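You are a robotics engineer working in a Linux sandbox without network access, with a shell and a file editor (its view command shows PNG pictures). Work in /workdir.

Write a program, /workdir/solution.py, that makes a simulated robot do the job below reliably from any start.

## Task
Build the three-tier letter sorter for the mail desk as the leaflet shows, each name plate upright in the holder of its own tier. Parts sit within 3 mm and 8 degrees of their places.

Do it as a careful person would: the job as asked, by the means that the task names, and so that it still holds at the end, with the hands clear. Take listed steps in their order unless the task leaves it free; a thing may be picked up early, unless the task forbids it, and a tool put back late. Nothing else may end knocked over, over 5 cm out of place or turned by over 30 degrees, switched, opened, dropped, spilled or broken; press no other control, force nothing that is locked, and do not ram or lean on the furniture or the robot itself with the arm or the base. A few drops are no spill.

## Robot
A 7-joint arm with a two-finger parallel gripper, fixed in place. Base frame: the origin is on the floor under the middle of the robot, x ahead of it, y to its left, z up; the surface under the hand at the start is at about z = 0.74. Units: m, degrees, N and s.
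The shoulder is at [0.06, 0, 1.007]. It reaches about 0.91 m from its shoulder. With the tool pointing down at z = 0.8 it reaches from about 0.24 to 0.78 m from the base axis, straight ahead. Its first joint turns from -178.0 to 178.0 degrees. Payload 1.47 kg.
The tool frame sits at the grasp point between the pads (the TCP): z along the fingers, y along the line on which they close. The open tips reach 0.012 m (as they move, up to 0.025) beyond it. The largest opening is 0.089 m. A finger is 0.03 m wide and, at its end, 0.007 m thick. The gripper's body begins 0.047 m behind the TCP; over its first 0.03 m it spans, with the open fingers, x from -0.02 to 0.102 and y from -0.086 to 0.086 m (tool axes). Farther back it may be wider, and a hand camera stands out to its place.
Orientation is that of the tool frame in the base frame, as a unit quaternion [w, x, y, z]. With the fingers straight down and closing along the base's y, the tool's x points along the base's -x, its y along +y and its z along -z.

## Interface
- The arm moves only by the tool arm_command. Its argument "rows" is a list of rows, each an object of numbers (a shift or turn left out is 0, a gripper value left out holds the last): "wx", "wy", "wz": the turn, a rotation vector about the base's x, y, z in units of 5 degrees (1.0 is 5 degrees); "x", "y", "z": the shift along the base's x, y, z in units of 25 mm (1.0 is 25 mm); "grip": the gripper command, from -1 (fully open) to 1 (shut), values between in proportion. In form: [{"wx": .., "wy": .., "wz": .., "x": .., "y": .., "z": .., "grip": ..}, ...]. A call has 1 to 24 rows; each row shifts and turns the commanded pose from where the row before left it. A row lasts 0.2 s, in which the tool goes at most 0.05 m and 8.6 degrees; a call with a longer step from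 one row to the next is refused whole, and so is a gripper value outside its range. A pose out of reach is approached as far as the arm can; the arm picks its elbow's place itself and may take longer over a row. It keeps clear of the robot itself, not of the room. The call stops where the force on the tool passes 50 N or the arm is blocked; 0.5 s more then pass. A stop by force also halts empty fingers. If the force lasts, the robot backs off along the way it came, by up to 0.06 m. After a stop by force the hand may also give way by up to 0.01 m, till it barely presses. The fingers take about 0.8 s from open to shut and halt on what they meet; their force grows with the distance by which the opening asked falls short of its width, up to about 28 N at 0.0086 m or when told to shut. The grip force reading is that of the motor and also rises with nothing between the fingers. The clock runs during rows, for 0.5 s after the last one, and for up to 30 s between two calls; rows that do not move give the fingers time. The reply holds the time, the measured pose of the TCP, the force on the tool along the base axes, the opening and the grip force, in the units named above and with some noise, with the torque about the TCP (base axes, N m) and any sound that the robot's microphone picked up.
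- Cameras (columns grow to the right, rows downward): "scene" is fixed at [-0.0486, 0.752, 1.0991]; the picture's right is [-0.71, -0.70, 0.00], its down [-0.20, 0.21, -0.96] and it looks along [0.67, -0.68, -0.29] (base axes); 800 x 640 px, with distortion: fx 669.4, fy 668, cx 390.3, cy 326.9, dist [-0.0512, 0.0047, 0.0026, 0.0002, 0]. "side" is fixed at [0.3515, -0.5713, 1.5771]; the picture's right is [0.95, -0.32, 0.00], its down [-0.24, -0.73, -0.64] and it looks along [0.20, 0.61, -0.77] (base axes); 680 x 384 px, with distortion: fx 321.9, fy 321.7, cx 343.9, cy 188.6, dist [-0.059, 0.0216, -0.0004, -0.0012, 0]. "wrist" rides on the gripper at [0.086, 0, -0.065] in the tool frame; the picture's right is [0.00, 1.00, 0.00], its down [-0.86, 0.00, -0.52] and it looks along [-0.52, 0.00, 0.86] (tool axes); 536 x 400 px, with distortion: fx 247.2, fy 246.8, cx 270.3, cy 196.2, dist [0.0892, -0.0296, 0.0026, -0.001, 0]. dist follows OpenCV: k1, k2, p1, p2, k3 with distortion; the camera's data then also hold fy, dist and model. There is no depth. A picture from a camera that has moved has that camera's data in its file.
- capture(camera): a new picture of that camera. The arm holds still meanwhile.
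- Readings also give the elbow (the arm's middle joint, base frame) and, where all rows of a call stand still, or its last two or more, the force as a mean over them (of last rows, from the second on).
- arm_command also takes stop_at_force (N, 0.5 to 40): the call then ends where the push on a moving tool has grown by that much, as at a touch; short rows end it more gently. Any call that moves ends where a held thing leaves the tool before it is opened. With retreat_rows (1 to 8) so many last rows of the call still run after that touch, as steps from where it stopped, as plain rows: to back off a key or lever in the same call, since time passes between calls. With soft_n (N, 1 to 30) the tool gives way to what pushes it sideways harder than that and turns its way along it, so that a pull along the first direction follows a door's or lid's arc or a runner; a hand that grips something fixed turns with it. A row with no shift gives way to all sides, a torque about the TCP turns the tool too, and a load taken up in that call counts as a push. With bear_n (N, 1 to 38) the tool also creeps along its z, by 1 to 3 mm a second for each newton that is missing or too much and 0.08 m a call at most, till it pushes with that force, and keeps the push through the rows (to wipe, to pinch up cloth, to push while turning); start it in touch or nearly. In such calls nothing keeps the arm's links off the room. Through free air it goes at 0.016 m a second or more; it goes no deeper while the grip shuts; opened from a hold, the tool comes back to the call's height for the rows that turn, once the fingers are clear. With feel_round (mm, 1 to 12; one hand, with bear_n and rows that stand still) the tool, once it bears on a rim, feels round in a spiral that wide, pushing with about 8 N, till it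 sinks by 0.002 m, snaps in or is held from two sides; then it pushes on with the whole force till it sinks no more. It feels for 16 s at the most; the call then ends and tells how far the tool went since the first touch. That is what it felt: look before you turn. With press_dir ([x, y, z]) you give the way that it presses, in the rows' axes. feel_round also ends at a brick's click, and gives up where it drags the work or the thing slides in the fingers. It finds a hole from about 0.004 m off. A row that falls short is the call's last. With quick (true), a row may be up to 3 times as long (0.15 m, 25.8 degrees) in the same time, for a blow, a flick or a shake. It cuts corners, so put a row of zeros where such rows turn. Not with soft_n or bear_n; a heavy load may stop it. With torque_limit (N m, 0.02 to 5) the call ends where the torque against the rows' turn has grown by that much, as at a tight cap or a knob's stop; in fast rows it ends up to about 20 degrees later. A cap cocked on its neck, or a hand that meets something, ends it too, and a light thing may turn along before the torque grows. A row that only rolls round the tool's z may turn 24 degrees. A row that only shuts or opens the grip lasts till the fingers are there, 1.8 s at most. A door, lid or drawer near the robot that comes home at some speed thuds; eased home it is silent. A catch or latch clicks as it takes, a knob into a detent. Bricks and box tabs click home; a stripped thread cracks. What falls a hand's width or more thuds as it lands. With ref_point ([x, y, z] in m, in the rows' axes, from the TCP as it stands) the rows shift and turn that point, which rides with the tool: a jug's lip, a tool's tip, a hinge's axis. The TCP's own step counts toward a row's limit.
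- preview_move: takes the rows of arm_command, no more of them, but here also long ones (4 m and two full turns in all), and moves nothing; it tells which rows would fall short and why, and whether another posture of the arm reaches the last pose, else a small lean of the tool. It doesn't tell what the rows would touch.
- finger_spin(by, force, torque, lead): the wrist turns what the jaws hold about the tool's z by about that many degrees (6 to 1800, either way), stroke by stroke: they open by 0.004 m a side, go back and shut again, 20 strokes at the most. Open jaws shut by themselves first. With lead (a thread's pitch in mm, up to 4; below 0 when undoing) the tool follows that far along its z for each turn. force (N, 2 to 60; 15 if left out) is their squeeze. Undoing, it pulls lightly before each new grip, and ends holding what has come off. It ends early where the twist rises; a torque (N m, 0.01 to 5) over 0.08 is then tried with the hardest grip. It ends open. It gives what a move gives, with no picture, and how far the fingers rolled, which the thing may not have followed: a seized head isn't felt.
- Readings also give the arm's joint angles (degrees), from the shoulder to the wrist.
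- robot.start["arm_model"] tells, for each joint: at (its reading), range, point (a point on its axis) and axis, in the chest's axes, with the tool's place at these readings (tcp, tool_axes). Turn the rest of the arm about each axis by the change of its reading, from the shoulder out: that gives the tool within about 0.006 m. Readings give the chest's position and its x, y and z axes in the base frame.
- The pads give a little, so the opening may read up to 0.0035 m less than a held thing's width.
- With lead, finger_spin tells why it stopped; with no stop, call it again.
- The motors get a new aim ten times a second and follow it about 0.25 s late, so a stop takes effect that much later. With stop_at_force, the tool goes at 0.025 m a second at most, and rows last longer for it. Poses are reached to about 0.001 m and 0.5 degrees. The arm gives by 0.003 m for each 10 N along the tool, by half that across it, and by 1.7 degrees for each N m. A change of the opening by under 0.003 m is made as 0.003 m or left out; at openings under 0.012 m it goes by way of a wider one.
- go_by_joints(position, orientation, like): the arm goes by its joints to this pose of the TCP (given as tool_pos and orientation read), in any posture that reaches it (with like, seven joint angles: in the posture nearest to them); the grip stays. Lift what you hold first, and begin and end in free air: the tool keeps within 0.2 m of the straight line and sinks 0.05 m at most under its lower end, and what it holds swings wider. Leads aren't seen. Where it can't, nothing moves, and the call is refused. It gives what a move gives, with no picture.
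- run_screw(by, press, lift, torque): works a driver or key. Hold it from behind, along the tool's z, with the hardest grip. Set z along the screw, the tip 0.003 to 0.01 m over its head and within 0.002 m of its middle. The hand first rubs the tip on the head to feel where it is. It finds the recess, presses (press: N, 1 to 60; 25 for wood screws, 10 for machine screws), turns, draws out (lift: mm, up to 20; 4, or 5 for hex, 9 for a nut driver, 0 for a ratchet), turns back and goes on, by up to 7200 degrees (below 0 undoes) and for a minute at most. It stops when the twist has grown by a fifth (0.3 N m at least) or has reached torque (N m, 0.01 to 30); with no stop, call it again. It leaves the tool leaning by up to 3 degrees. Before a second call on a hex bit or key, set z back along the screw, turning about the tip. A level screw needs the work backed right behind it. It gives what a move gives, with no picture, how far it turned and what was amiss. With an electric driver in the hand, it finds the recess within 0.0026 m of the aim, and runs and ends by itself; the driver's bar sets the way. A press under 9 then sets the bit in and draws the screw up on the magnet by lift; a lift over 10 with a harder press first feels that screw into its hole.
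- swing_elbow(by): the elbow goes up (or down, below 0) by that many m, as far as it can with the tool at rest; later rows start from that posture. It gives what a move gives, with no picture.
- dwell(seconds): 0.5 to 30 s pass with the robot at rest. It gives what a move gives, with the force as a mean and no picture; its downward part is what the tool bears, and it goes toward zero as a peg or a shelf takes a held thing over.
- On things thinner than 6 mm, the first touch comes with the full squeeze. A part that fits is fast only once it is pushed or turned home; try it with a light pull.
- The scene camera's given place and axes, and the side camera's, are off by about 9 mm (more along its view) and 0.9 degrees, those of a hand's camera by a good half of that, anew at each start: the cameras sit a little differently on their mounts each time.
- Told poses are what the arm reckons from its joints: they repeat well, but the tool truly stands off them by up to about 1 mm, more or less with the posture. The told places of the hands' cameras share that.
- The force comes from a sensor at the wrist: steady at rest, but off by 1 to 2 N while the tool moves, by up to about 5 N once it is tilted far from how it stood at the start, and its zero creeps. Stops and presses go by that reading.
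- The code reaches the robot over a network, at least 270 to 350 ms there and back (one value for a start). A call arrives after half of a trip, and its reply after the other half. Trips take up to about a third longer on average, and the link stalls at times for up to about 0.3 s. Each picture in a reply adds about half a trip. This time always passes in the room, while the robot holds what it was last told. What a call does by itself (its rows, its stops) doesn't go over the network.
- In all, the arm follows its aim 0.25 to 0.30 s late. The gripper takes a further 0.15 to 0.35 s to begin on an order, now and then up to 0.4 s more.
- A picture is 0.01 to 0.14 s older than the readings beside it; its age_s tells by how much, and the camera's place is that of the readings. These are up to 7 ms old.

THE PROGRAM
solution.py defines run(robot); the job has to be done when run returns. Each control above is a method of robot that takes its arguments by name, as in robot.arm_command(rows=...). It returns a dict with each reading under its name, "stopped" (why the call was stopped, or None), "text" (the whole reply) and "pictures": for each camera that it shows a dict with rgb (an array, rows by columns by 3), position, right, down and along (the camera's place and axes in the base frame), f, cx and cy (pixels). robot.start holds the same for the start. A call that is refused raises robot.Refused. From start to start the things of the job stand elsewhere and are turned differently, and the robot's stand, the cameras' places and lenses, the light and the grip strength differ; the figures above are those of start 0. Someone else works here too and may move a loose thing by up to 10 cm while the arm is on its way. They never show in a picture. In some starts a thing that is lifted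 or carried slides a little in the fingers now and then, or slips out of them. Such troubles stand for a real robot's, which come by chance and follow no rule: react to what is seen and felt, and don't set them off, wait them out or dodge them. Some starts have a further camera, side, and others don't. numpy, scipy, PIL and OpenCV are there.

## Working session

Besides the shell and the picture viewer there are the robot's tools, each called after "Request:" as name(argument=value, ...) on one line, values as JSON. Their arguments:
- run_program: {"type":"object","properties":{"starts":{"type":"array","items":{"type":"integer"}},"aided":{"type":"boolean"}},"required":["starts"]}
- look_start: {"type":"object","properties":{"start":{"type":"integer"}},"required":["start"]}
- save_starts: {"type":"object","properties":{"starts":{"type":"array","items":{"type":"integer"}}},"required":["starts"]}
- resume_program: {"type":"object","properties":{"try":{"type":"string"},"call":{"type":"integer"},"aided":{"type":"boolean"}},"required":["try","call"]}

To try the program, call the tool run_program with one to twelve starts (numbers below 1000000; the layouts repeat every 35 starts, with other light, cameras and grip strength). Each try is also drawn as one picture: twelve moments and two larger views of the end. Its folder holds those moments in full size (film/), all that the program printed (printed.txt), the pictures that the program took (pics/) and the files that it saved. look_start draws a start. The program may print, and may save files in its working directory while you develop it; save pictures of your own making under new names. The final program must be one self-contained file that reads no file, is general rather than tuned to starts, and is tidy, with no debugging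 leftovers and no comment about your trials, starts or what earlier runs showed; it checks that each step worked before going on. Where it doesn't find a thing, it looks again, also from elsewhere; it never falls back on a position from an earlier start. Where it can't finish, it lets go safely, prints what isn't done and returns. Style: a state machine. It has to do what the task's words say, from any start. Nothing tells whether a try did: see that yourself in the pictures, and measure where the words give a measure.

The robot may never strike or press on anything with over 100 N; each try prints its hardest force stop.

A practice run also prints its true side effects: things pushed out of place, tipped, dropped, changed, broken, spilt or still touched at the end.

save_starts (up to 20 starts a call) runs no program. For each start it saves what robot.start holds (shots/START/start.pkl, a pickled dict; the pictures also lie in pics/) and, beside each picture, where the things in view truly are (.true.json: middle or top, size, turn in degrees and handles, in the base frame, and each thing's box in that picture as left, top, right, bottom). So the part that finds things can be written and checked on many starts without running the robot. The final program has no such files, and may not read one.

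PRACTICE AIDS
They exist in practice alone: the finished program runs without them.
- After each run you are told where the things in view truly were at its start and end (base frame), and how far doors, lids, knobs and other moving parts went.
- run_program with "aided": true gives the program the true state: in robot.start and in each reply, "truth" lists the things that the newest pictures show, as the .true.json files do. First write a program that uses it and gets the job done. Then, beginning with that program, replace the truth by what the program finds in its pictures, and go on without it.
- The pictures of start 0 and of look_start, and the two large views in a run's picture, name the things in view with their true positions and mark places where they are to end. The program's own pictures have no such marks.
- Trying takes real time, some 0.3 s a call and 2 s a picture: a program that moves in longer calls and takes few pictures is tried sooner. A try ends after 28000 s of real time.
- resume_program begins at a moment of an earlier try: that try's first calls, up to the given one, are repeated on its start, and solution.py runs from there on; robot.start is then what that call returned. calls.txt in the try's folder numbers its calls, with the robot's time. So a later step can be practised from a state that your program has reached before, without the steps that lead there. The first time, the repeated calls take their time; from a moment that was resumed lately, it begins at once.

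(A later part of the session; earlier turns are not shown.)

```bash
cd /workdir && ls && cat mk.sh && wc -l src/* && cat src/a_head.py src/b_shapes.py
```

```text
__pycache__
dev.py
devlog.py
dims.pkl
dr.py
dry.py
dump.py
exp_head.py
fitdims.py
fp.py
geo.py
hunt.py
lib0.py
mk.sh
mont.py
pics
rp.py
runs
shots
slips.py
solution.py
src
src_021
src_v1
st.py
start0
summ.py
t1.py
t2.py
t3.py
t4.py
t5.py
t6.py
t7.py
tr.py
truth.py
v
#!/bin/bash
# mk.sh [run_dir call] : development build;  mk.sh final : the plain program
cd /workdir
cat src/*.py > solution.py
[ "$1" = final ] && exit
cat devlog.py >> solution.py
if [ -n "$1" ]; then echo "_REPLAY=('/workdir/$1',$2)" >> solution.py; else echo "_REPLAY=None" >> solution.py; fi
[ -n "$RATES" ] && echo "_RATES=dict($RATES)" >> solution.py
python -m py_compile solution.py
  127 src/a_head.py
  256 src/b_shapes.py
  239 src/c_vision.py
  143 src/d_find.py
  159 src/e_arm.py
  341 src/f_kit.py
  548 src/g_task.py
 1813 total
"""Builds the three-tier letter sorter in the leaflet's order.

Every part is found by matching its edge model to pictures of the wrist camera.  A state
machine takes the parts one by one: look, grasp, carry, aim, insert, verify.
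Lengths are in metres, angles in degrees and poses are 4x4 matrices in the base frame.
"""
import contextlib
import copy
import functools
import itertools
from dataclasses import dataclass
from enum import Enum, auto

import cv2
import numpy as np
from scipy.spatial.transform import Rotation

MM = 0.001
TABLE_Z = 0.74
BOARD_Z = TABLE_Z + 8 * MM
X, Y, Z = np.eye(3)


# ---------------------------------------------------------------- poses

def twist(vector):
    """Pose(s) from a shift and a rotation vector in radians."""
    vector = np.asarray(vector, float)
    result = np.zeros(vector.shape[:-1] + (4, 4))
    result[..., :3, :3] = Rotation.from_rotvec(vector[..., 3:]).as_matrix()
    result[..., :3, 3] = vector[..., :3]
    result[..., 3, 3] = 1
    return result


def untwist(pose):
    return np.r_[pose[:3, 3], Rotation.from_matrix(pose[:3, :3]).as_rotvec()]


def shift(x=0.0, y=0.0, z=0.0):
    return twist([x, y, z, 0, 0, 0])


def turn(x=0.0, y=0.0, z=0.0):
    return twist(np.r_[0, 0, 0, np.radians([x, y, z])])


def inv(pose):
    return np.linalg.inv(pose)


def apply(pose, points):
    return np.asarray(points) @ pose[:3, :3].T + pose[:3, 3]


def unit(vectors):
    return vectors / np.maximum(np.linalg.norm(vectors, axis=-1, keepdims=True), 1e-12)


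def gap(pose, other):
    return np.linalg.norm(pose[:3, 3] - other[:3, 3])


def wrap(angle):
    return (angle + 180) % 360 - 180


def heading(vector):
    return np.degrees(np.arctan2(vector[1], vector[0]))


def yaw_of(pose):
    """Heading of a pose's x axis, read from its y axis so that a pitch does not matter."""
    return wrap(heading(pose[:3, 1]) + (-90 if pose[2, 2] > 0 else 90))


def lean_of(pose):
    """Angle between a pose's z axis and the vertical."""
    return np.degrees(np.arccos(min(1.0, abs(pose[2, 2]))))


def is_upright(pose):
    return pose[2, 2] > 0.9


def level(pose):
    return shift(*pose[:3, 3]) @ turn(z=yaw_of(pose))


def plumb(pose):
    """The pose made exactly level if it is nearly so."""
    return level(pose) if is_upright(pose) and lean_of(pose) < 3 else pose


def square_to(vector, axis):
    """The direction nearest to `vector` that stands at right angles to `axis`."""
    return unit(vector - (vector @ axis) * axis)


def frame_at(origin, y, z):
    """The frame with that y axis whose z axis lies nearest to `z`."""
    pose, x = shift(*origin), unit(np.cross(y, z))
    pose[:3, :3] = np.c_[x, unit(y), np.cross(x, unit(y))]
    return pose


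def hand_pose(position, yaw, pitch=0.0):
    """Fingers down, the camera toward `yaw`, the tips swung that way by `pitch`."""
    return shift(*position) @ turn(z=yaw) @ turn(x=180) @ turn(y=pitch)


def span(reach, step):
    count = int(round(reach / step))
    return np.arange(-count, count + 1) * step


def grid(x=(0,), y=(0,), z=(0,), rx=(0,), ry=(0,), rz=(0,)):
    """All combinations of the given shifts and turns, as twist vectors."""
    axes = [x, y, z, np.radians(rx), np.radians(ry), np.radians(rz)]
    return np.stack(np.meshgrid(*axes, indexing="ij"), -1).reshape(-1, 6).astype(float)


def spread(x, y, z, rx, ry, rz):
    """Expected errors of a pose, given in millimetres and degrees."""
    return np.r_[np.array([x, y, z]) * MM, np.radians([rx, ry, rz])]


# ---------------------------------------------------------------- shapes

class Shape:
    """Sharp edges, round rods and convex solids of a thing.  It is built in millimetres."""
    FACES = 14

    def __init__(self, step, grain=3):
        self.step, self.grain = step, grain
        self.points, self.tangents = np.zeros((0, 3)), np.zeros((0, 3))
        self.rod_points, self.rod_tangents = np.zeros((0, 3)), np.zeros((0, 3))
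        self.rod_radii = np.zeros(0)
        self.solids = np.zeros((0, self.FACES, 4))
        self.hull = np.zeros((0, 3))

    def _along(self, start, end, step):
        start, end = np.array(start, float), np.array(end, float)
        count = max(1, int(round(np.linalg.norm(end - start) / (step or self.step))))
        share = (np.arange(count)[:, None] + 0.5) / count
        return (start + share * (end - start)) * MM, np.tile(unit(end - start), (count, 1))

    def _edge(self, points, tangents):
        self.points = np.vstack([self.points, points])
        self.tangents = np.vstack([self.tangents, tangents])

    def line(self, start, end, step=None):
        self._edge(*self._along(start, end, step))

    def ring(self, centre, radius, count):
        angle = (np.arange(count) + 0.5) * 2 * np.pi / count
        outward = np.c_[np.cos(angle), np.sin(angle), np.zeros(count)]
        self._edge((centre + radius * outward) * MM, np.cross([0, 0, 1], outward))

    def _solid(self, normals, offsets):
        planes = np.c_[normals, np.asarray(offsets) * MM]
        planes = planes[np.minimum(np.arange(self.FACES), len(planes) - 1)]
        self.solids = np.concatenate([self.solids, planes[None]])

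    def block(self, corner, opposite, cut=None):
        """A box, optionally cut by a plane given as (outward normal, point)."""
        low, high = np.minimum(corner, opposite), np.maximum(corner, opposite)
        normals, offsets = np.vstack([np.eye(3), -np.eye(3)]), np.r_[high, -low]
        points = grid(*(np.linspace(a, b, int((b - a) // self.grain) + 2) for a, b in zip(low, high)))[:, :3]
        if cut:
            normal = unit(np.array(cut[0], float))
            normals, offsets = np.vstack([normals, normal]), np.r_[offsets, normal @ cut[1]]
            points = points[points @ normal <= offsets[-1] + 1e-6]
        self._solid(normals, offsets)
        self.hull = np.vstack([self.hull, points * MM])

    def rod(self, start, end, radius, step=None):
        points, tangents = self._along(start, end, step)
        self.rod_points = np.vstack([self.rod_points, points])
        self.rod_tangents = np.vstack([self.rod_tangents, tangents])
        self.rod_radii = np.r_[self.rod_radii, np.full(len(points), radius * MM)]
        axis = tangents[0]
        across = unit(np.cross(axis, np.eye(3)[np.argmin(abs(axis))]))
        angle = np.arange(12)[:, None] * np.pi / 6
        sides = np.cos(angle) * across + np.sin(angle) * np.cross(axis, across)
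        self._solid(np.vstack([sides, axis, -axis]),
                    np.r_[sides @ start + 0.96 * radius, axis @ end, -axis @ start])
        stations = np.linspace(start, end, int(np.linalg.norm(np.subtract(end, start)) // self.grain) + 2)
        rings = np.vstack([radius * sides, radius / 2 * sides[::2]])
        self.hull = np.vstack([self.hull, (stations[:, None] + rings).reshape(-1, 3) * MM])

    def joined(self, other, pose):
        """A new shape: this one together with another that stands at `pose`."""
        both, axes = Shape(self.step), pose[:3, :3].T
        for name in ("points", "rod_points", "hull"):
            setattr(both, name, np.vstack([getattr(self, name), apply(pose, getattr(other, name))]))
        for name in ("tangents", "rod_tangents"):
            setattr(both, name, np.vstack([getattr(self, name), getattr(other, name) @ axes]))
        both.rod_radii = np.r_[self.rod_radii, other.rod_radii]
        normals = other.solids[..., :3] @ axes
        both.solids = np.concatenate([self.solids, np.dstack([normals, other.solids[..., 3] + normals @ pose[:3, 3]])])
        return both

    def gleaming(self):
        """How it looks when it lies down: polished rods mirror the ground but for a bright band."""
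        shape = copy.copy(self)
        shape.rod_radii = 0.72 * self.rod_radii
        shape.solids = self.solids[:0]
        return shape

    def sketch(self, count):
        """A few marks for rough matching: point, direction, offset from a rod's axis, and weight."""
        rows = np.vstack([np.c_[self.points, self.tangents, np.zeros(len(self.points))]]
                         + [np.c_[self.rod_points, self.rod_tangents, side * self.rod_radii] for side in (1, -1)])
        return np.c_[rows[np.linspace(0, len(rows) - 1, count).astype(int)], np.ones(count)]

    def outline(self, eye):
        """Points and directions of all edges and rod contours, as seen from `eye`."""
        sight = eye - self.rod_points
        sight -= (sight * self.rod_tangents).sum(1, keepdims=True) * self.rod_tangents
        sine = np.minimum(self.rod_radii / np.maximum(np.linalg.norm(sight, axis=1), 1e-9), 1)[:, None]
        centre = self.rod_points + unit(sight) * sine * self.rod_radii[:, None]
        aside = unit(np.cross(sight, self.rod_tangents)) * np.sqrt(1 - sine ** 2) * self.rod_radii[:, None]
        return (np.vstack([self.points, centre + aside, centre - aside]),
                np.vstack([self.tangents, self.rod_tangents, self.rod_tangents]))

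    def hides(self, eye, points):
        """Which of the points lie behind or within this shape."""
        room = self.solids[..., 3] - 0.2 * MM - self.solids[..., :3] @ eye
        rate = ((points - eye) @ self.solids[..., :3].reshape(-1, 3).T).reshape(len(points), *room.shape)
        crossing = room / np.where(rate == 0, 1e-12, rate)
        enter = np.where(rate < 0, crossing, 0).max(2, initial=0)
        leave = np.where(rate >= 0, crossing, 1).min(2, initial=1)
        return (enter < leave).any(1)


FLOOR_Z = 4 * MM
BOSSES = [(x, y) for x in (85, -85) for y in (94, -94)]


def tray_shape():
    """Origin under the middle of the floor; the name plate's holder lies toward -x."""
    shape = Shape(step=8)
    for side in (1, -1):
        for y in (86 * side, 83 * side):
            shape.line((-100, y, 40), (120, y, 40))
            shape.line((-120, y, 14), (-100, y, 40))
        shape.line((-120, 86 * side, 0), (120, 86 * side, 0), 16)
        shape.line((-117, 83 * side, 4.3), (117, 83 * side, 4.3), 16)
        shape.line((120, 86 * side, 0), (120, 86 * side, 40))
        shape.line((-120, 86 * side, 0), (-120, 86 * side, 14))
        shape.line((-130.4, 34 * side, 13), (-120, 34 * side, 13), 4)
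        shape.line((-130.4, 34 * side, 0), (-130.4, 34 * side, 13), 4)
        shape.line((-127, 30.6 * side, 12.6), (-123.4, 30.6 * side, 12.6), 2)
        shape.block((-120, 83 * side, 0), (120, 86 * side, 40), cut=((-26, 0, 20), (-100, 0, 40)))
    for x, z, step in ((120, 40, 8), (117, 40, 8), (120, 0, 16), (117, 4.3, 16),
                       (-120, 14, 8), (-117, 14, 8), (-120, 0, 8), (-117, 4.3, 16)):
        shape.line((x, -85, z), (x, 85, z), step)
    for x, z in ((-130.4, 0), (-130.4, 13), (-127.1, 12.6), (-123.3, 12.6)):
        shape.line((x, -31, z), (x, 31, z), 5)
    for x, y in BOSSES:
        shape.ring((x, y, 39.8), 9.5, 16)
        shape.ring((x, y, 39.2), 4.0, 12)
        shape.rod((x, y, 0), (x, y, 39), 9.5)
    shape.block((-120, -86, 0), (120, 86, 4))
    shape.block((117, -86, 0), (120, 86, 40))
    shape.block((-120, -86, 0), (-117, 86, 14))
    shape.block((-130.4, -34, 0), (-120, 34, 12.6))
    return shape


def add_sleeve(shape, x, top):
    """The wooden sleeve in which a pin stands on the kit's board."""
    shape.rod((x, 0, top - 18), (x, 0, top), 9.5)
    shape.ring((x, 0, top - 18), 9.5, 16)
    shape.ring((x, 0, top), 9.5, 16)


def riser_shape(sleeved=False):
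    """Origin in the middle, z along the pins."""
    shape = Shape(step=4)
    shape.rod((0, 0, -20), (0, 0, 20), 7.5)
    for end in (1, -1):
        shape.rod((0, 0, 20 * end), (0, 0, 34 * end), 4)
        shape.ring((0, 0, 20 * end), 7.5, 20)
        shape.ring((0, 0, 20 * end), 4, 10)
        shape.ring((0, 0, 34 * end), 4, 12)
        shape.ring((0, 0, 36 * end), 2.5, 8)
    if sleeved:
        add_sleeve(shape, 0, -20)
    return shape


def lying_riser_shape():
    """The bright band along a riser that lies down, and its shoulders and ends."""
    shape = Shape(step=4)
    shape.rod((0, 0, -20), (0, 0, 20), 5.4)
    for end in (1, -1):
        shape.rod((0, 0, 20 * end), (0, 0, 35 * end), 2.9)
        shape.ring((0, 0, 20 * end), 6.5, 12)
        shape.ring((0, 0, 35.5 * end), 2.8, 8)
    return shape


def riser_sketch():
    """Marks of negative weight ask for an edge across the riser, or for none along it."""
    marks = ([(z, 5.4, 1) for z in (3.3, 10, 16.7)] + [(z, 2.9, 1) for z in (23.3, 28, 32.7)]
             + [(36, 0, -1), (20, 4.5, -1), (28, 6.5, -1), (42, 3, -1)])
    return np.array([(0, 0, end * z * MM, 0, 0, 1, side * offset * MM, weight)
                     for z, offset, weight in marks for end in (1, -1) for side in (1, -1)])


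def add_leg(shape, x, sleeved):
    shape.rod((x, 0, 20), (x, 0, 39), 4)
    shape.rod((x, 0, 16), (x, 0, 20), 7.5)
    shape.rod((x, 0, 0), (x, 0, 16), 4)
    shape.ring((x, 0, 20), 7.5, 20)
    shape.ring((x, 0, 16), 7.5, 12)
    if sleeved:
        add_sleeve(shape, x, 16)
    return shape


def hoop_shape(sleeved=False):
    """Origin midway between the tips of the legs, x along the bar."""
    shape = Shape(step=5)
    shape.rod((-65, 0, 59), (65, 0, 59), 4, 8)
    for side in (1, -1):
        bend = [(side * (65 + 20 * np.sin(a)), 0, 39 + 20 * np.cos(a)) for a in np.linspace(0, np.pi / 2, 7)]
        for start, end in zip(bend, bend[1:]):
            shape.rod(start, end, 4)
        add_leg(shape, 85 * side, sleeved)
    return shape


def plate_shape(exposed_from=-15):
    """Origin in the middle, x along the lettering and z up it."""
    shape = Shape(step=4)
    for a in (1, -1):
        for z in (15, -15) if exposed_from == -15 else (15,):
            shape.line((-30, 1.5 * a, z), (30, 1.5 * a, z))
            shape.line((30 * a, -0.9, z), (30 * a, 0.9, z), 0.45)
        for b in (1, -1):
            shape.line((30 * a, 1.5 * b, exposed_from), (30 * a, 1.5 * b, 15), 3)
    shape.block((-30, -1.5, -15), (30, 1.5, 15))
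    return shape


def tip_reach(opening):
    """How far the fingertips stand out beyond the TCP; the fingers swing on 55 mm links."""
    return np.sqrt((55 * MM) ** 2 - (opening / 2 - 9 * MM) ** 2) - 30 * MM


@functools.lru_cache(maxsize=None)
def hand_shape(opening, with_body=True):
    """The gripper in the tool frame."""
    shape = Shape(step=8, grain=12)
    tip, inner = tip_reach(opening) / MM, opening / 2 / MM
    for side in (1, -1):
        shape.block((-16, side * (inner - 0.5), tip + 0.8), (16, side * (inner + 8), tip - 22))
        shape.block((-16, side * (inner - 0.5), tip - 18), (16, side * (inner + 15), tip - 42))
        shape.block((-19, side * (inner + 3), tip - 38), (19, side * (inner + 27), tip - 55))
        shape.block((-19, side * (inner + 3), tip - 50), (19, side * (inner + 42), tip - 75))
    if with_body:
        shape.block((-24, -55, -47), (24, 55, -110))
        shape.block((-45, -45, -110), (45, 45, -200))
        shape.block((24, -25, -47), (102, 25, -90))
    return shape


def fingertips(opening):
    """Points all over the ends of the fingers, in the tool frame."""
    inner = opening / 2
    return grid(span(15 * MM, 3 * MM), np.outer((1, -1), inner + np.array([0, 3.5, 7]) * MM).ravel(),
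                (tip_reach(opening),))[:, :3]


TRAY, RISER, HOOP, PLATE = tray_shape(), riser_shape(), hoop_shape(), plate_shape()
STORED_RISER, STORED_HOOP = riser_shape(sleeved=True), hoop_shape(sleeved=True)
STORED_LEG = add_leg(Shape(step=5), 0, sleeved=True)
STANDING_PLATE = plate_shape(exposed_from=-4)
```

```bash
cd /workdir && cat src/g_task.py
```

```text
# ---------------------------------------------------------------- the state machine

class State(Enum):
    SURVEY = auto()
    TAKE_STOCK = auto()
    CALIBRATE = auto()
    CHOOSE = auto()
    INSPECT = auto()
    GRASP = auto()
    AIM = auto()
    INSERT = auto()
    RELEASE = auto()
    VERIFY = auto()
    TICK_OFF = auto()
    PROBE = auto()
    LOST = auto()
    SEARCH = auto()
    SET_DOWN = auto()
    FINISH = auto()
    GIVE_UP = auto()
    DONE = auto()


SURVEY_Z = 1.13
LOWEST_TRAVEL_Z = 0.835
MOST_SETBACKS = 14      # within one step of the leaflet


def aloft(pose):
    """An easy pose of the hand high over the table, near the given one."""
    outward = pose[:2, 3] - SHOULDER[:2]
    x, y = SHOULDER[:2] + unit(outward) * np.clip(np.linalg.norm(outward), 0.3, 0.48)
    return hand_pose((x, y, SURVEY_Z), yaw_of(pose))


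def within_reach(pose):
    return 0.15 < np.linalg.norm(pose[:2, 3] - SHOULDER[:2]) < 0.8


def backed_off(pose, distance):
    """The tool pose farther up, on the way along which open fingers slide past a part."""
    return shift(*(distance * square_to(Z, pose[:3, 1]))) @ pose


def cheapest(options):
    return min(options, key=lambda option: option[0])[1]


class Builder:
    def __init__(self, robot):
        self.arm = Arm(robot)
        self.steps = leaflet_steps()
        self.parts = []
        self.fixtures = Room()
        self.sightings = []     # of the tiers, till the camera is calibrated
        self.part = None        # the one being worked on
        self.grip = None
        self.sought = None      # the part that was last searched for
        self.failed = []        # tool poses that did not work in this step
        self.setbacks = 0
        self.stalls = 0
        self.trouble = ""

    def run(self):
        state = State.SURVEY
        while state is not State.DONE:
            try:
                state = getattr(self, state.name.lower())()
            except Dropped:
                state = State.LOST
            except self.arm.robot.Refused as refusal:
                state = State.DONE if state is State.GIVE_UP else self.fail(f"the robot refused a call ({refusal})")

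    def fail(self, trouble):
        self.trouble = trouble
        return State.GIVE_UP

    def setback(self, trouble, remedy):
        self.setbacks += 1
        if self.setbacks > MOST_SETBACKS:
            return self.fail(trouble)
        print(f"Setback: {trouble}.")
        return remedy

    def look_for(self, part, trouble):
        self.sought = part
        return self.setback(trouble, State.SEARCH)

    # ------------------------------------------------------------ what is known

    @property
    def step(self):
        return next((step for step in self.steps if not step.done), None)

    @property
    def tier(self):
        return self.named(self.step.tier)

    @property
    def seat(self):
        return self.tier.pose @ self.step.seat

    def named(self, name):
        return next(part for part in self.parts if part.name == name)

    def spare(self, name):
        return [part for part in self.parts if part.name == name and not part.placed]

    def lacking(self, name):
        return sum(step.name == name and not step.done for step in self.steps) - len(self.spare(name))

    def room(self, without=None):
        hidden = (without, self.part if self.arm.held else None)
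        return self.fixtures.plus(*(part.hull for part in self.parts if part not in hidden))

    def screens(self, without=None):
        return [(part.shape, part.pose) for part in self.parts if part is not without and part.kind is TIERS]

    def is_seated(self, part):
        too_high = part.hull[:, 2].max() - apply(self.seat, part.shape.hull)[:, 2].max()
        aside = np.linalg.norm((part.pose - self.seat)[:2, 3])
        return aside < 3 * MM and lean_of(part.pose) < 6 and -6 * MM < too_high < 2.5 * MM

    def strain(self, room, pose, opening):
        repeats = sum(gap(pose, other) < 6 * MM and np.linalg.norm(way_between(pose, other)[3:]) < 0.2
                      for other in self.failed)
        return room.strain(pose, opening) + 150 * repeats

    def seatings(self, grip):
        """The tool's pose for each way round that the part may go into its seat."""
        poses = [self.seat @ symmetry @ grip.hold for symmetry in self.part.kind.symmetries]
        return [pose for pose in poses if pose[2, 2] < -0.5]

    def nearest_seating(self):
        return cheapest((np.linalg.norm(way_between(self.arm.pose, pose)), pose) for pose in self.seatings(self.grip))

    def grip_cost(self, room, pose, grip):
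        onward = min(self.strain(room, goal, grip.opening) for goal in self.seatings(grip)) if grip.ready else 0
        return grip.cost + self.strain(room, pose @ grip.hold, grip.opening) + onward

    def possible_grips(self):
        part, kind = self.part, self.part.kind
        if is_upright(part.pose) or kind is TIERS:
            return upright_grips(kind)
        for tier in self.parts:
            if tier.kind is TIERS and kind.righting:
                flat = laid_flat(kind, part.pose, tier.pose[2, 3] + FLOOR_Z)
                inside = (abs(apply(inv(tier.pose), flat[:3, 3])[:2]) < (0.115, 0.08)).all()
                if inside and gap(flat, part.pose) < 3 * MM and part.hull[:, 2].max() < flat[2, 3] + kind.width / 2 + 5 * MM:
                    part.pose = flat
                    return righting_grips(kind) + pinches(part)
        return pinches(part)

    # ------------------------------------------------------------ moving and looking

    def travel(self, goal, opening=None):
        """Straight moves wind the elbow round, so it is first unwound high over the table."""
        if abs(self.arm.elbow_swing) > (60 if self.arm.held else 35):
            self.fly(aloft(self.arm.pose))
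            self.arm.straighten(aloft(goal))
        return self.fly(goal, opening)

    def fly(self, goal, opening=None):
        """Takes the hand, and what it holds, to a pose over everything on the way."""
        start, pace = self.arm.pose, FAST
        hull = hand_shape(round(max(self.arm.opening, opening or 0), 3)).hull
        if self.arm.held:
            hull = np.vstack([hull, apply(inv(self.grip.hold), self.part.shape.hull)])
            pace = STEADY if self.part.kind is TIERS else FAST
        turned = max(abs(wrist_turn(goal) - wrist_turn(start)), np.degrees(np.linalg.norm(way_between(start, goal)[3:])))
        count = int(max(np.linalg.norm(goal[:2, 3] - start[:2, 3]) / (0.8 * pace), turned / min(7, 250 * pace)) + 0.7)
        legs, last = [], start[2, 3]
        if count:
            room, needed = self.room(), []
            path = [blend(start, goal, share) for share in np.linspace(0, 1, count + 1)]
            for pose in path:
                points = apply(pose, hull)
                lift = max(room.intrusion(points, 28 * MM).max() + 20 * MM, LOWEST_TRAVEL_Z - points[:, 2].min(), 0)
                needed.append(pose[2, 3] + lift)
            heights = np.minimum(np.maximum.accumulate(needed), np.maximum.accumulate(needed[::-1])[::-1])
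            legs = [(shift(z=height - pose[2, 3]) @ pose, pace) for pose, height in zip(path, heights)]
            last = heights[-1]
        above = shift(z=np.clip(last - goal[2, 3], 0, 0.04)) @ goal
        return self.arm.move(*legs, (above, pace), (goal, STEADY), (goal, STEADY), opening=opening)

    def view_of(self, point, distance, yaw, pitch):
        """A picture with `point` in its middle, from as nearly that distance and pitch as is safe."""
        room, options = self.room(), []
        for farther, more in itertools.product(np.arange(0, 0.25, 0.04), (0, 15, 30, 45, -15)):
            eye = hand_pose((0, 0, 0), yaw, pitch + more) @ self.arm.camera.mount
            pose = hand_pose(point - eye[:3, 3] - (distance + farther) * eye[:3, 2], yaw, pitch + more)
            options.append((room.strain(shift(z=-0.02) @ pose, FULL_OPENING) + 100 * farther + abs(more) / 3, pose))
        self.travel(cheapest(options), None if self.arm.held else FULL_OPENING)
        return self.look()

    def look(self):
        view = self.arm.look()
        if self.arm.held:
            view.fingers = view.fingers.joined(self.part.shape, inv(self.grip.hold))
        return view

    def refit(self, part, view, screens=()):
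        """Measures a standing part anew, near where it was.  False if the picture shows that it is not there."""
        twists = grid(span(0.006, 0.001), span(0.006, 0.001), rz=(0,) if part.kind is RISERS else span(2, 1))
        result = locate([view], part.shape, plumb(part.pose), spread(2, 2, 0.7, 0.2, 0.2, 2), twists,
                        [*self.screens(part), *screens])
        if result.count > 30 and result.support > part.kind.convincing:
            part.pose = result.pose
        return result.count <= 30 or result.support > part.kind.convincing

    def sight_tier(self, part, view):
        """Adds a picture of a tier to those that measure the camera's mounting.  True if it is there."""
        result = locate([view], TRAY, part.pose, FLAT, grid(span(0.008, 0.002), span(0.008, 0.002), span(0.006, 0.003)))
        if result.support > 0.5:
            self.sightings.append((part.name, view, inv(view.pose) @ result.pose))
            self.adjust_camera()
        return result.support > TIERS.convincing

    def adjust_camera(self):
        tiers = [part for part in self.parts if part.kind is TIERS]
        rough = {tier.name: level(tier.pose) for tier in tiers}
        for tier in tiers:
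            rough[tier.name][2, 3] = TABLE_Z if tier.placed else BOARD_Z
        poses = calibrate(self.arm.camera, self.sightings, rough)
        for tier in tiers:
            tier.pose = tier.home = poses[tier.name]

    def stored_parts(self, views, centre):
        """(support, part) for all that looks like a lacking part of the kit."""
        place, finds = (views, centre, 0.27, self.screens()), []
        for name in sorted({step.name for step in self.steps if self.lacking(step.name)}):
            kind = KINDS[name.split()[-1]]
            fits = (find_risers(*place) if kind is RISERS else find_hoops(*place) if kind is HOOPS
                    else find_plates(*place, name.split()[0]))
            finds += [(result.support, Part(name, result.pose, kind.stored, result.pose)) for result in fits]
        return finds

    def add_likeliest(self, finds):
        """Lists as many parts as are lacking, the clearest first, and returns the least support among them."""
        least = 1.0
        for support, part in sorted(finds, key=lambda find: -find[0]):
            if self.lacking(part.name) and within_reach(part.pose) and not self.room().engulfs(part.hull, 2 * MM):
                self.parts.append(part)
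                least = support
        return least

    # ------------------------------------------------------------ getting to know the scene

    def survey(self):
        """Finds the three tiers from high above."""
        self.arm.rise((SURVEY_Z - self.arm.height, FAST))
        stations, found = [(0.5, 0.3), (0.52, 0.06), (0.5, -0.18), (0.38, -0.2), (0.38, 0.35), (0.6, 0.1)], []
        for number, (x, y) in enumerate(stations):
            self.travel(hand_pose((x, y, SURVEY_Z), bearing((x, y)) / 2, 18))
            view = self.look()
            found += [(f"{colour} tier", view, result) for colour, result in find_trays(view, (x, y), 0.25).items()]
            best = {}
            for name, _, result in sorted(found, key=lambda entry: -entry[2].support):
                if all(gap(result.pose, pose) > 0.16 for pose in best.values()):
                    best.setdefault(name, result.pose)
            if number >= 2 and len(best) == 3:
                self.parts = [Part(name, pose, TRAY, pose, placed=name == "black tier") for name, pose in best.items()]
                self.sightings = [(name, view, inv(view.pose) @ result.pose) for name, view, result in found
                                  if gap(result.pose @ shift(x=0.1), best[name] @ shift(x=0.1)) < 0.025]
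                self.adjust_camera()
                self.fixtures = Room().plus_leaflet(max(tier.pose[0, 3] for tier in self.parts) + 0.145,
                                                    best["black tier"][1, 3])
                return State.TAKE_STOCK
        return self.fail("not all three tiers were found")

    def take_stock(self):
        """Finds the small parts on the boards beside the base tier, from more sides while any is lacking."""
        base, known, finds = self.named("black tier"), self.parts, []
        for swings in ((-60, 60), (-15, 105), (-105, 15)):
            self.parts = list(known)
            for tier in (self.named("white tier"), self.named("blue tier")):
                side = np.sign(tier.home[1, 3] - base.home[1, 3])
                centre = tier.home[:3, 3] + (-0.03, 0.05 * side, 0.02)
                views = [self.view_of(centre, 0.3, bearing(centre) + swing * side, 12) for swing in swings]
                if self.sightings and not any([self.sight_tier(tier, view) for view in views]):
                    return self.setback(f"the {tier.name} is not where it was", State.SURVEY)
                finds += self.stored_parts(views, centre)
            if self.add_likeliest(finds) > 0.64 and not any(self.lacking(step.name) for step in self.steps):
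                break
        if not self.spare(self.step.name):
            return self.fail(f"no {self.step.name} was found")
        return State.CALIBRATE if self.sightings else State.CHOOSE

    def calibrate(self):
        """Close pictures from opposite sides tell where the camera sits on the hand."""
        base = self.named("black tier")
        for yaw in (90, -90):
            if not self.sight_tier(base, self.view_of(base.pose[:3, 3] + 0.02 * Z, 0.19, yaw, 0)):
                return self.setback("the black tier is not where it was", State.SURVEY)
        self.sightings = []
        return State.CHOOSE

    # ------------------------------------------------------------ one step of the leaflet

    def choose(self):
        """Picks the part for the next step; those round the next tier go first, to clear the way to it."""
        if self.step is None:
            return State.FINISH
        if not self.spare(self.step.name):
            return self.setback(f"no {self.step.name} is known", State.TAKE_STOCK)
        next_tier = self.named("blue tier" if self.step.tier == "black tier" else "white tier")
        self.part = cheapest((np.linalg.norm(part.pose[:2, 3] - SHOULDER[:2]) + (gap(part.pose, next_tier.pose) > 0.3), part)
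                             for part in self.spare(self.step.name))
        return State.INSPECT

    def inspect(self):
        """Plans a grip that also suits the seat, and measures the part from right above it."""
        part, room = self.part, self.room(without=self.part)
        part.pose, grips = plumb(part.pose), self.possible_grips()
        if not grips:
            return self.look_for(part, f"the {part.name} offers no grip")
        self.grip = cheapest((self.grip_cost(room, part.pose, grip), grip) for grip in grips)
        before, just_found, self.sought = part.pose, self.sought is part, None
        if not self.travel(backed_off(part.pose @ self.grip.hold, 0.05), self.grip.opening):
            self.failed.append(part.pose @ self.grip.hold)
            return self.setback(f"the hand did not get over the {part.name}", State.INSPECT)
        if is_upright(part.pose) and not self.refit(part, self.look()) and not just_found:
            return self.look_for(part, f"the {part.name} is not where it was")
        if gap(part.pose, before) > 6 * MM:
            return self.setback(f"the {part.name} stands a little aside", State.INSPECT)
        return State.GRASP

    def reach_round(self):
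        """Brings the open fingers round the part; the floor under a fallen one is found by touch."""
        arm, part, grip = self.arm, self.part, self.grip
        goal = part.pose @ grip.hold
        if not grip.grounded:
            return arm.move((backed_off(goal, 0.04), STEADY), (goal, 5 * MM), touch=8)
        if not arm.move((backed_off(goal, 0.012), 5 * MM), (backed_off(goal, -0.008), CREEP / 2), touch=4):
            raised = apply(arm.pose, fingertips(arm.opening))[:, 2].min() - part.hull[:, 2].min()
            if raised > 4 * MM:
                return False
            part.pose = shift(z=raised) @ part.pose
        return arm.move((part.pose @ grip.hold, CREEP), (part.pose @ grip.hold, CREEP))

    def grasp(self):
        arm, part, grip = self.arm, self.part, self.grip
        part.pose = plumb(part.pose)
        reached = self.reach_round()
        if reached:
            arm.align(part.pose @ grip.hold, 0.03, 1 * MM)
        if not (reached and arm.shut(grip.width)):
            self.failed.append(part.pose @ grip.hold)
            self.let_go()
            return self.look_for(part, f"the fingers did not get hold of the {part.name}")
        left_by_the_pads = (1, 0, 1, 0, 1, 0)
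        grip.hold = grip.hold @ twist(untwist(inv(part.pose @ grip.hold) @ arm.pose) * left_by_the_pads)
        if part.shape is not part.kind.shape:
            self.fixtures = self.fixtures.plus(part.hull[part.hull[:, 2] < BOARD_Z + 18.5 * MM])
        part.shape, self.stalls = part.kind.shape, 0
        arm.rise((4 * MM, SLOW), (25 * MM, 2 * SLOW))
        return State.AIM if grip.ready else State.SET_DOWN

    def measure_hold(self, view):
        """Finds out how the part sits in the fingers, in which it may have sagged or slid down."""
        part, kind, grip = self.part, self.part.kind, self.grip
        sags = grid(y=span(0.001, 0.0005), ry=span(3, 0.5) if kind is TIERS else (0,),
                    rx=span(6, 0.5) if kind in (TIERS, HOOPS) else (0,))
        slides = np.outer((0,) if kind is PLATES else np.arange(-3, 15) * MM, np.r_[-view.tool[2, :3], 0, 0, 0])
        result = locate([view], part.shape, view.tool @ inv(grip.hold), kind.play * (2 if grip.grounded else 1),
                        (sags + slides[:, None]).reshape(-1, 6), frame=grip.hold)
        grip.hold, part.pose = inv(result.pose) @ view.tool, result.pose

    def aim(self):
        """Brings the part over its seat, and measures both it and the seat in one picture."""
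        part, kind, tier, room = self.part, self.part.kind, self.tier, self.room()
        goal = cheapest((self.strain(room, pose, self.grip.opening), pose) for pose in self.seatings(self.grip))
        inward = (0.08 if kind is TIERS else 0 if self.grip.grounded else 0.03) * square_to((tier.pose - goal)[:3, 3], Z)
        if not self.travel(shift(*(inward + (kind.depth + 0.022) * Z)) @ goal):
            self.failed.append(goal)
            return self.stall(f"the {part.name} did not get over its seat")
        view = self.arm.look()
        self.measure_hold(view)
        if not self.refit(tier, view, [(part.shape, part.pose)]):
            return self.look_for(tier, f"the {tier.name} is not where it was")
        return State.INSERT

    def stall(self, trouble):
        self.stalls += 1
        return self.setback(trouble, State.AIM if self.stalls < 4 else State.SET_DOWN)

    def insert(self):
        """Wobbles the part over the chamfer of its seat and pushes it down till it stops.

        A part that has slid in the fingers stops too high; it is home if it stops there twice.
        """
        arm, kind, goal = self.arm, self.part.kind, self.nearest_seating()
        entry = shift(z=kind.depth + 2 * MM) @ goal
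        arm.move((shift(z=0.013) @ entry, 2 * SLOW))
        if not arm.move((entry, kind.pace), (entry, kind.pace), touch=0.7 * kind.push):
            return State.PROBE
        arm.align(entry, kind.lever, 0.7 * MM)
        bottom, unloaded, stop = goal[2, 3], arm.force, 0.0
        guided = bottom + kind.depth - kind.chamfer
        for radius in (0.8 * MM, 1.2 * MM, 1.2 * MM, 1.6 * MM):
            arm.wobble(min(max(arm.height - guided + 2 * MM, 3 * MM), arm.height - bottom), radius, touch=kind.push)
            if arm.height < guided - MM:
                spare_force = 0.7 * kind.push - max(0, (arm.force - unloaded)[2])
                if spare_force > 1:
                    arm.rise((bottom - 0.01 - arm.height, kind.pace), touch=spare_force)
                if arm.height < bottom - 3 * MM:
                    break
                if arm.height < bottom + 2 * MM or abs(arm.height - stop) < 0.5 * MM:
                    return State.RELEASE
                stop = arm.height
            load = arm.force - unloaded
            nudge = 0.7 * MM * unit(load * (1, 1, 0)) * (np.linalg.norm(load[:2]) > 0.8)
            arm.move((shift(*nudge) @ shift(z=(2.5 + 0.3 * max(0, load[2])) * MM) @ arm.pose, SLOW))
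        return State.PROBE

    def let_go(self):
        self.arm.open(self.grip.opening)
        self.arm.move((backed_off(self.arm.pose, 0.05), STEADY), (backed_off(self.arm.pose, 0.05), STEADY))

    def release(self):
        self.part.pose = self.arm.pose @ inv(self.grip.hold)
        self.let_go()
        return State.VERIFY

    def verify(self):
        part = self.part
        result = fit_in_seat([self.look()], part.kind, self.seat, self.screens(part))
        part.pose = result.pose
        if result.support < part.kind.convincing or not self.is_seated(part):
            return self.look_for(part, f"the {part.name} is not seen to be in its seat")
        return State.TICK_OFF

    def tick_off(self):
        part, step, tier = self.part, self.step, self.tier
        if part.kind is TIERS:
            part.pose = self.seat
        else:
            tier.shape = tier.shape.joined(part.shape, step.seat)
            self.parts.remove(part)
        part.placed = step.done = True
        self.failed, self.setbacks = [], 0
        return State.CHOOSE

    # ------------------------------------------------------------ putting things right

    def probe(self):
        """Touches the part down beside its seat, which tells how far it has slid in the fingers."""
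        arm, grip, kind = self.arm, self.grip, self.part.kind
        beside = shift(*(7 * MM * self.tier.pose[:3, 0] + kind.depth * Z)) @ self.nearest_seating()
        arm.rise((beside[2, 3] + 0.018 - arm.height, SLOW))
        arm.move((shift(z=0.018) @ beside, SLOW))
        if not arm.move((shift(z=-0.01) @ beside, kind.pace), touch=0.7 * kind.push):
            grip.hold = inv(shift(z=beside[2, 3] - arm.height) @ arm.pose @ inv(grip.hold)) @ arm.pose
        arm.rise((0.02, 2 * SLOW))
        return self.stall(f"the {self.part.name} did not go in as expected")

    def lost(self):
        part = self.part
        part.pose = self.arm.pose @ inv(self.grip.hold)
        self.let_go()
        return self.look_for(part, f"the {part.name} has slipped out of the fingers")

    def search(self):
        """Looks from three sides for a part that has fallen or been moved, in ever wider rings."""
        part, kind = self.sought, self.sought.kind
        stack = [other for other in self.parts if part.placed and other.placed]
        others = [other for other in self.parts if other not in (part, self.part, *stack)]
        rings = [(0, 0), (0, 0)] + [(radius, angle) for radius in (0.12, 0.24) for angle in range(0, 360, 60)]
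        for number, (radius, angle) in enumerate(rings):
            centre = apply(shift(*part.pose[:3, 3]) @ turn(z=angle), radius * X)
            centre[2] = min(centre[2], centre[2] + self.room(without=part).intrusion(centre[None], 0.04)[0])
            swings, pitch = ((-110, 0, 110), 12) if number != 1 else ((-70, 20, 70), -5)
            views = [self.view_of(centre, 0.33 if kind is TIERS else 0.26, bearing(centre) + swing, pitch) for swing in swings]
            room = self.fixtures.plus(*(other.hull for other in others))
            seats = [seat for seat in (part.home, self.seat) if not stack and np.linalg.norm((seat[:3, 3] - centre)[:2]) < 0.07]
            pose = find_loose(views, part, centre, 0.07, room, others, seats)
            if pose is not None and within_reach(pose):
                self.fixtures = self.fixtures.plus_boards(views)
                return self.take_up_again(part, pose, stack)
        if kind is TIERS:
            return self.fail(f"the {part.name} was not found again")
        self.parts.remove(part)
        return self.setback(f"the {part.name} was not found again", State.CHOOSE)

    def take_up_again(self, part, pose, stack):
        if stack:
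            motion = plumb(pose) @ inv(part.pose)
            for tier in stack:
                tier.pose = motion @ tier.pose
            return State.AIM if self.arm.held else State.CHOOSE
        at_home = gap(pose, part.home) < 4 * MM and is_upright(pose)
        part.pose, part.shape = pose, part.kind.stored if at_home else part.kind.shape
        return State.TICK_OFF if self.is_seated(part) else State.INSPECT

    def put_down(self):
        """Leaves the held part where it lies safely and can be taken afresh."""
        arm, part, grip, room = self.arm, self.part, self.grip, self.room()
        if part.kind is TIERS:
            options = [(0, part.home @ grip.hold)]
        elif part.kind is HOOPS:
            options = [(self.strain(room, pose, grip.opening)
                        + 3000 * max(0, room.intrusion(apply(pose @ inv(grip.hold), HOOP.hull), 4 * MM).max()), pose)
                       for pose in hanging_places(grip.hold, self.tier)]
        else:
            floor = self.tier.pose[2, 3] + FLOOR_Z
            options = [(self.strain(room, pose, grip.opening)
                        + min(self.grip_cost(room, laid_flat(part.kind, pose @ inv(grip.hold), floor), righting)
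                              for righting in righting_grips(part.kind)), pose)
                       for pose in floor_places(part, grip.hold, self.tier)]
        goal = cheapest(options)
        if not self.travel(shift(z=0.03) @ goal):
            self.failed.append(goal)
            return False
        arm.move((shift(z=0.012) @ goal, 5 * MM), (shift(z=-0.015) @ goal, 2 * CREEP), touch=5)
        part.pose = arm.pose @ inv(grip.hold)
        arm.rise((0.5 * MM, CREEP))
        self.let_go()
        return True

    def set_down(self):
        if not self.put_down():
            return self.setback(f"the {self.part.name} did not get to a resting place", State.SET_DOWN)
        self.arm.wait(6 if self.part.kind is HOOPS else 1)
        return self.look_for(self.part, f"the {self.part.name} has to be taken afresh")

    # ------------------------------------------------------------ the end

    def finish(self):
        """Lifts the hand clear and takes a last look at the top tier with its plate and hoops."""
        top = self.named("white tier")
        stands = self.refit(top, self.view_of(top.pose[:3, 3] + 0.03 * Z, 0.3, bearing(top.pose[:3, 3]), 25))
        self.fly(aloft(self.arm.pose))
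        print("The letter sorter is built." if stands else "All steps are done, but the sorter is not where it was built.")
        return State.DONE

    def give_up(self):
        print(f"Stopped: {self.trouble}. Not done: {'; '.join(str(step) for step in self.steps if not step.done)}.")
        with contextlib.suppress(Dropped):
            if self.arm.held and not self.put_down():
                self.arm.rise((TABLE_Z - self.arm.height, SLOW), touch=5)
                self.let_go()
        self.fly(aloft(self.arm.pose))
        return State.DONE


def run(robot):
    Builder(robot).run()
```

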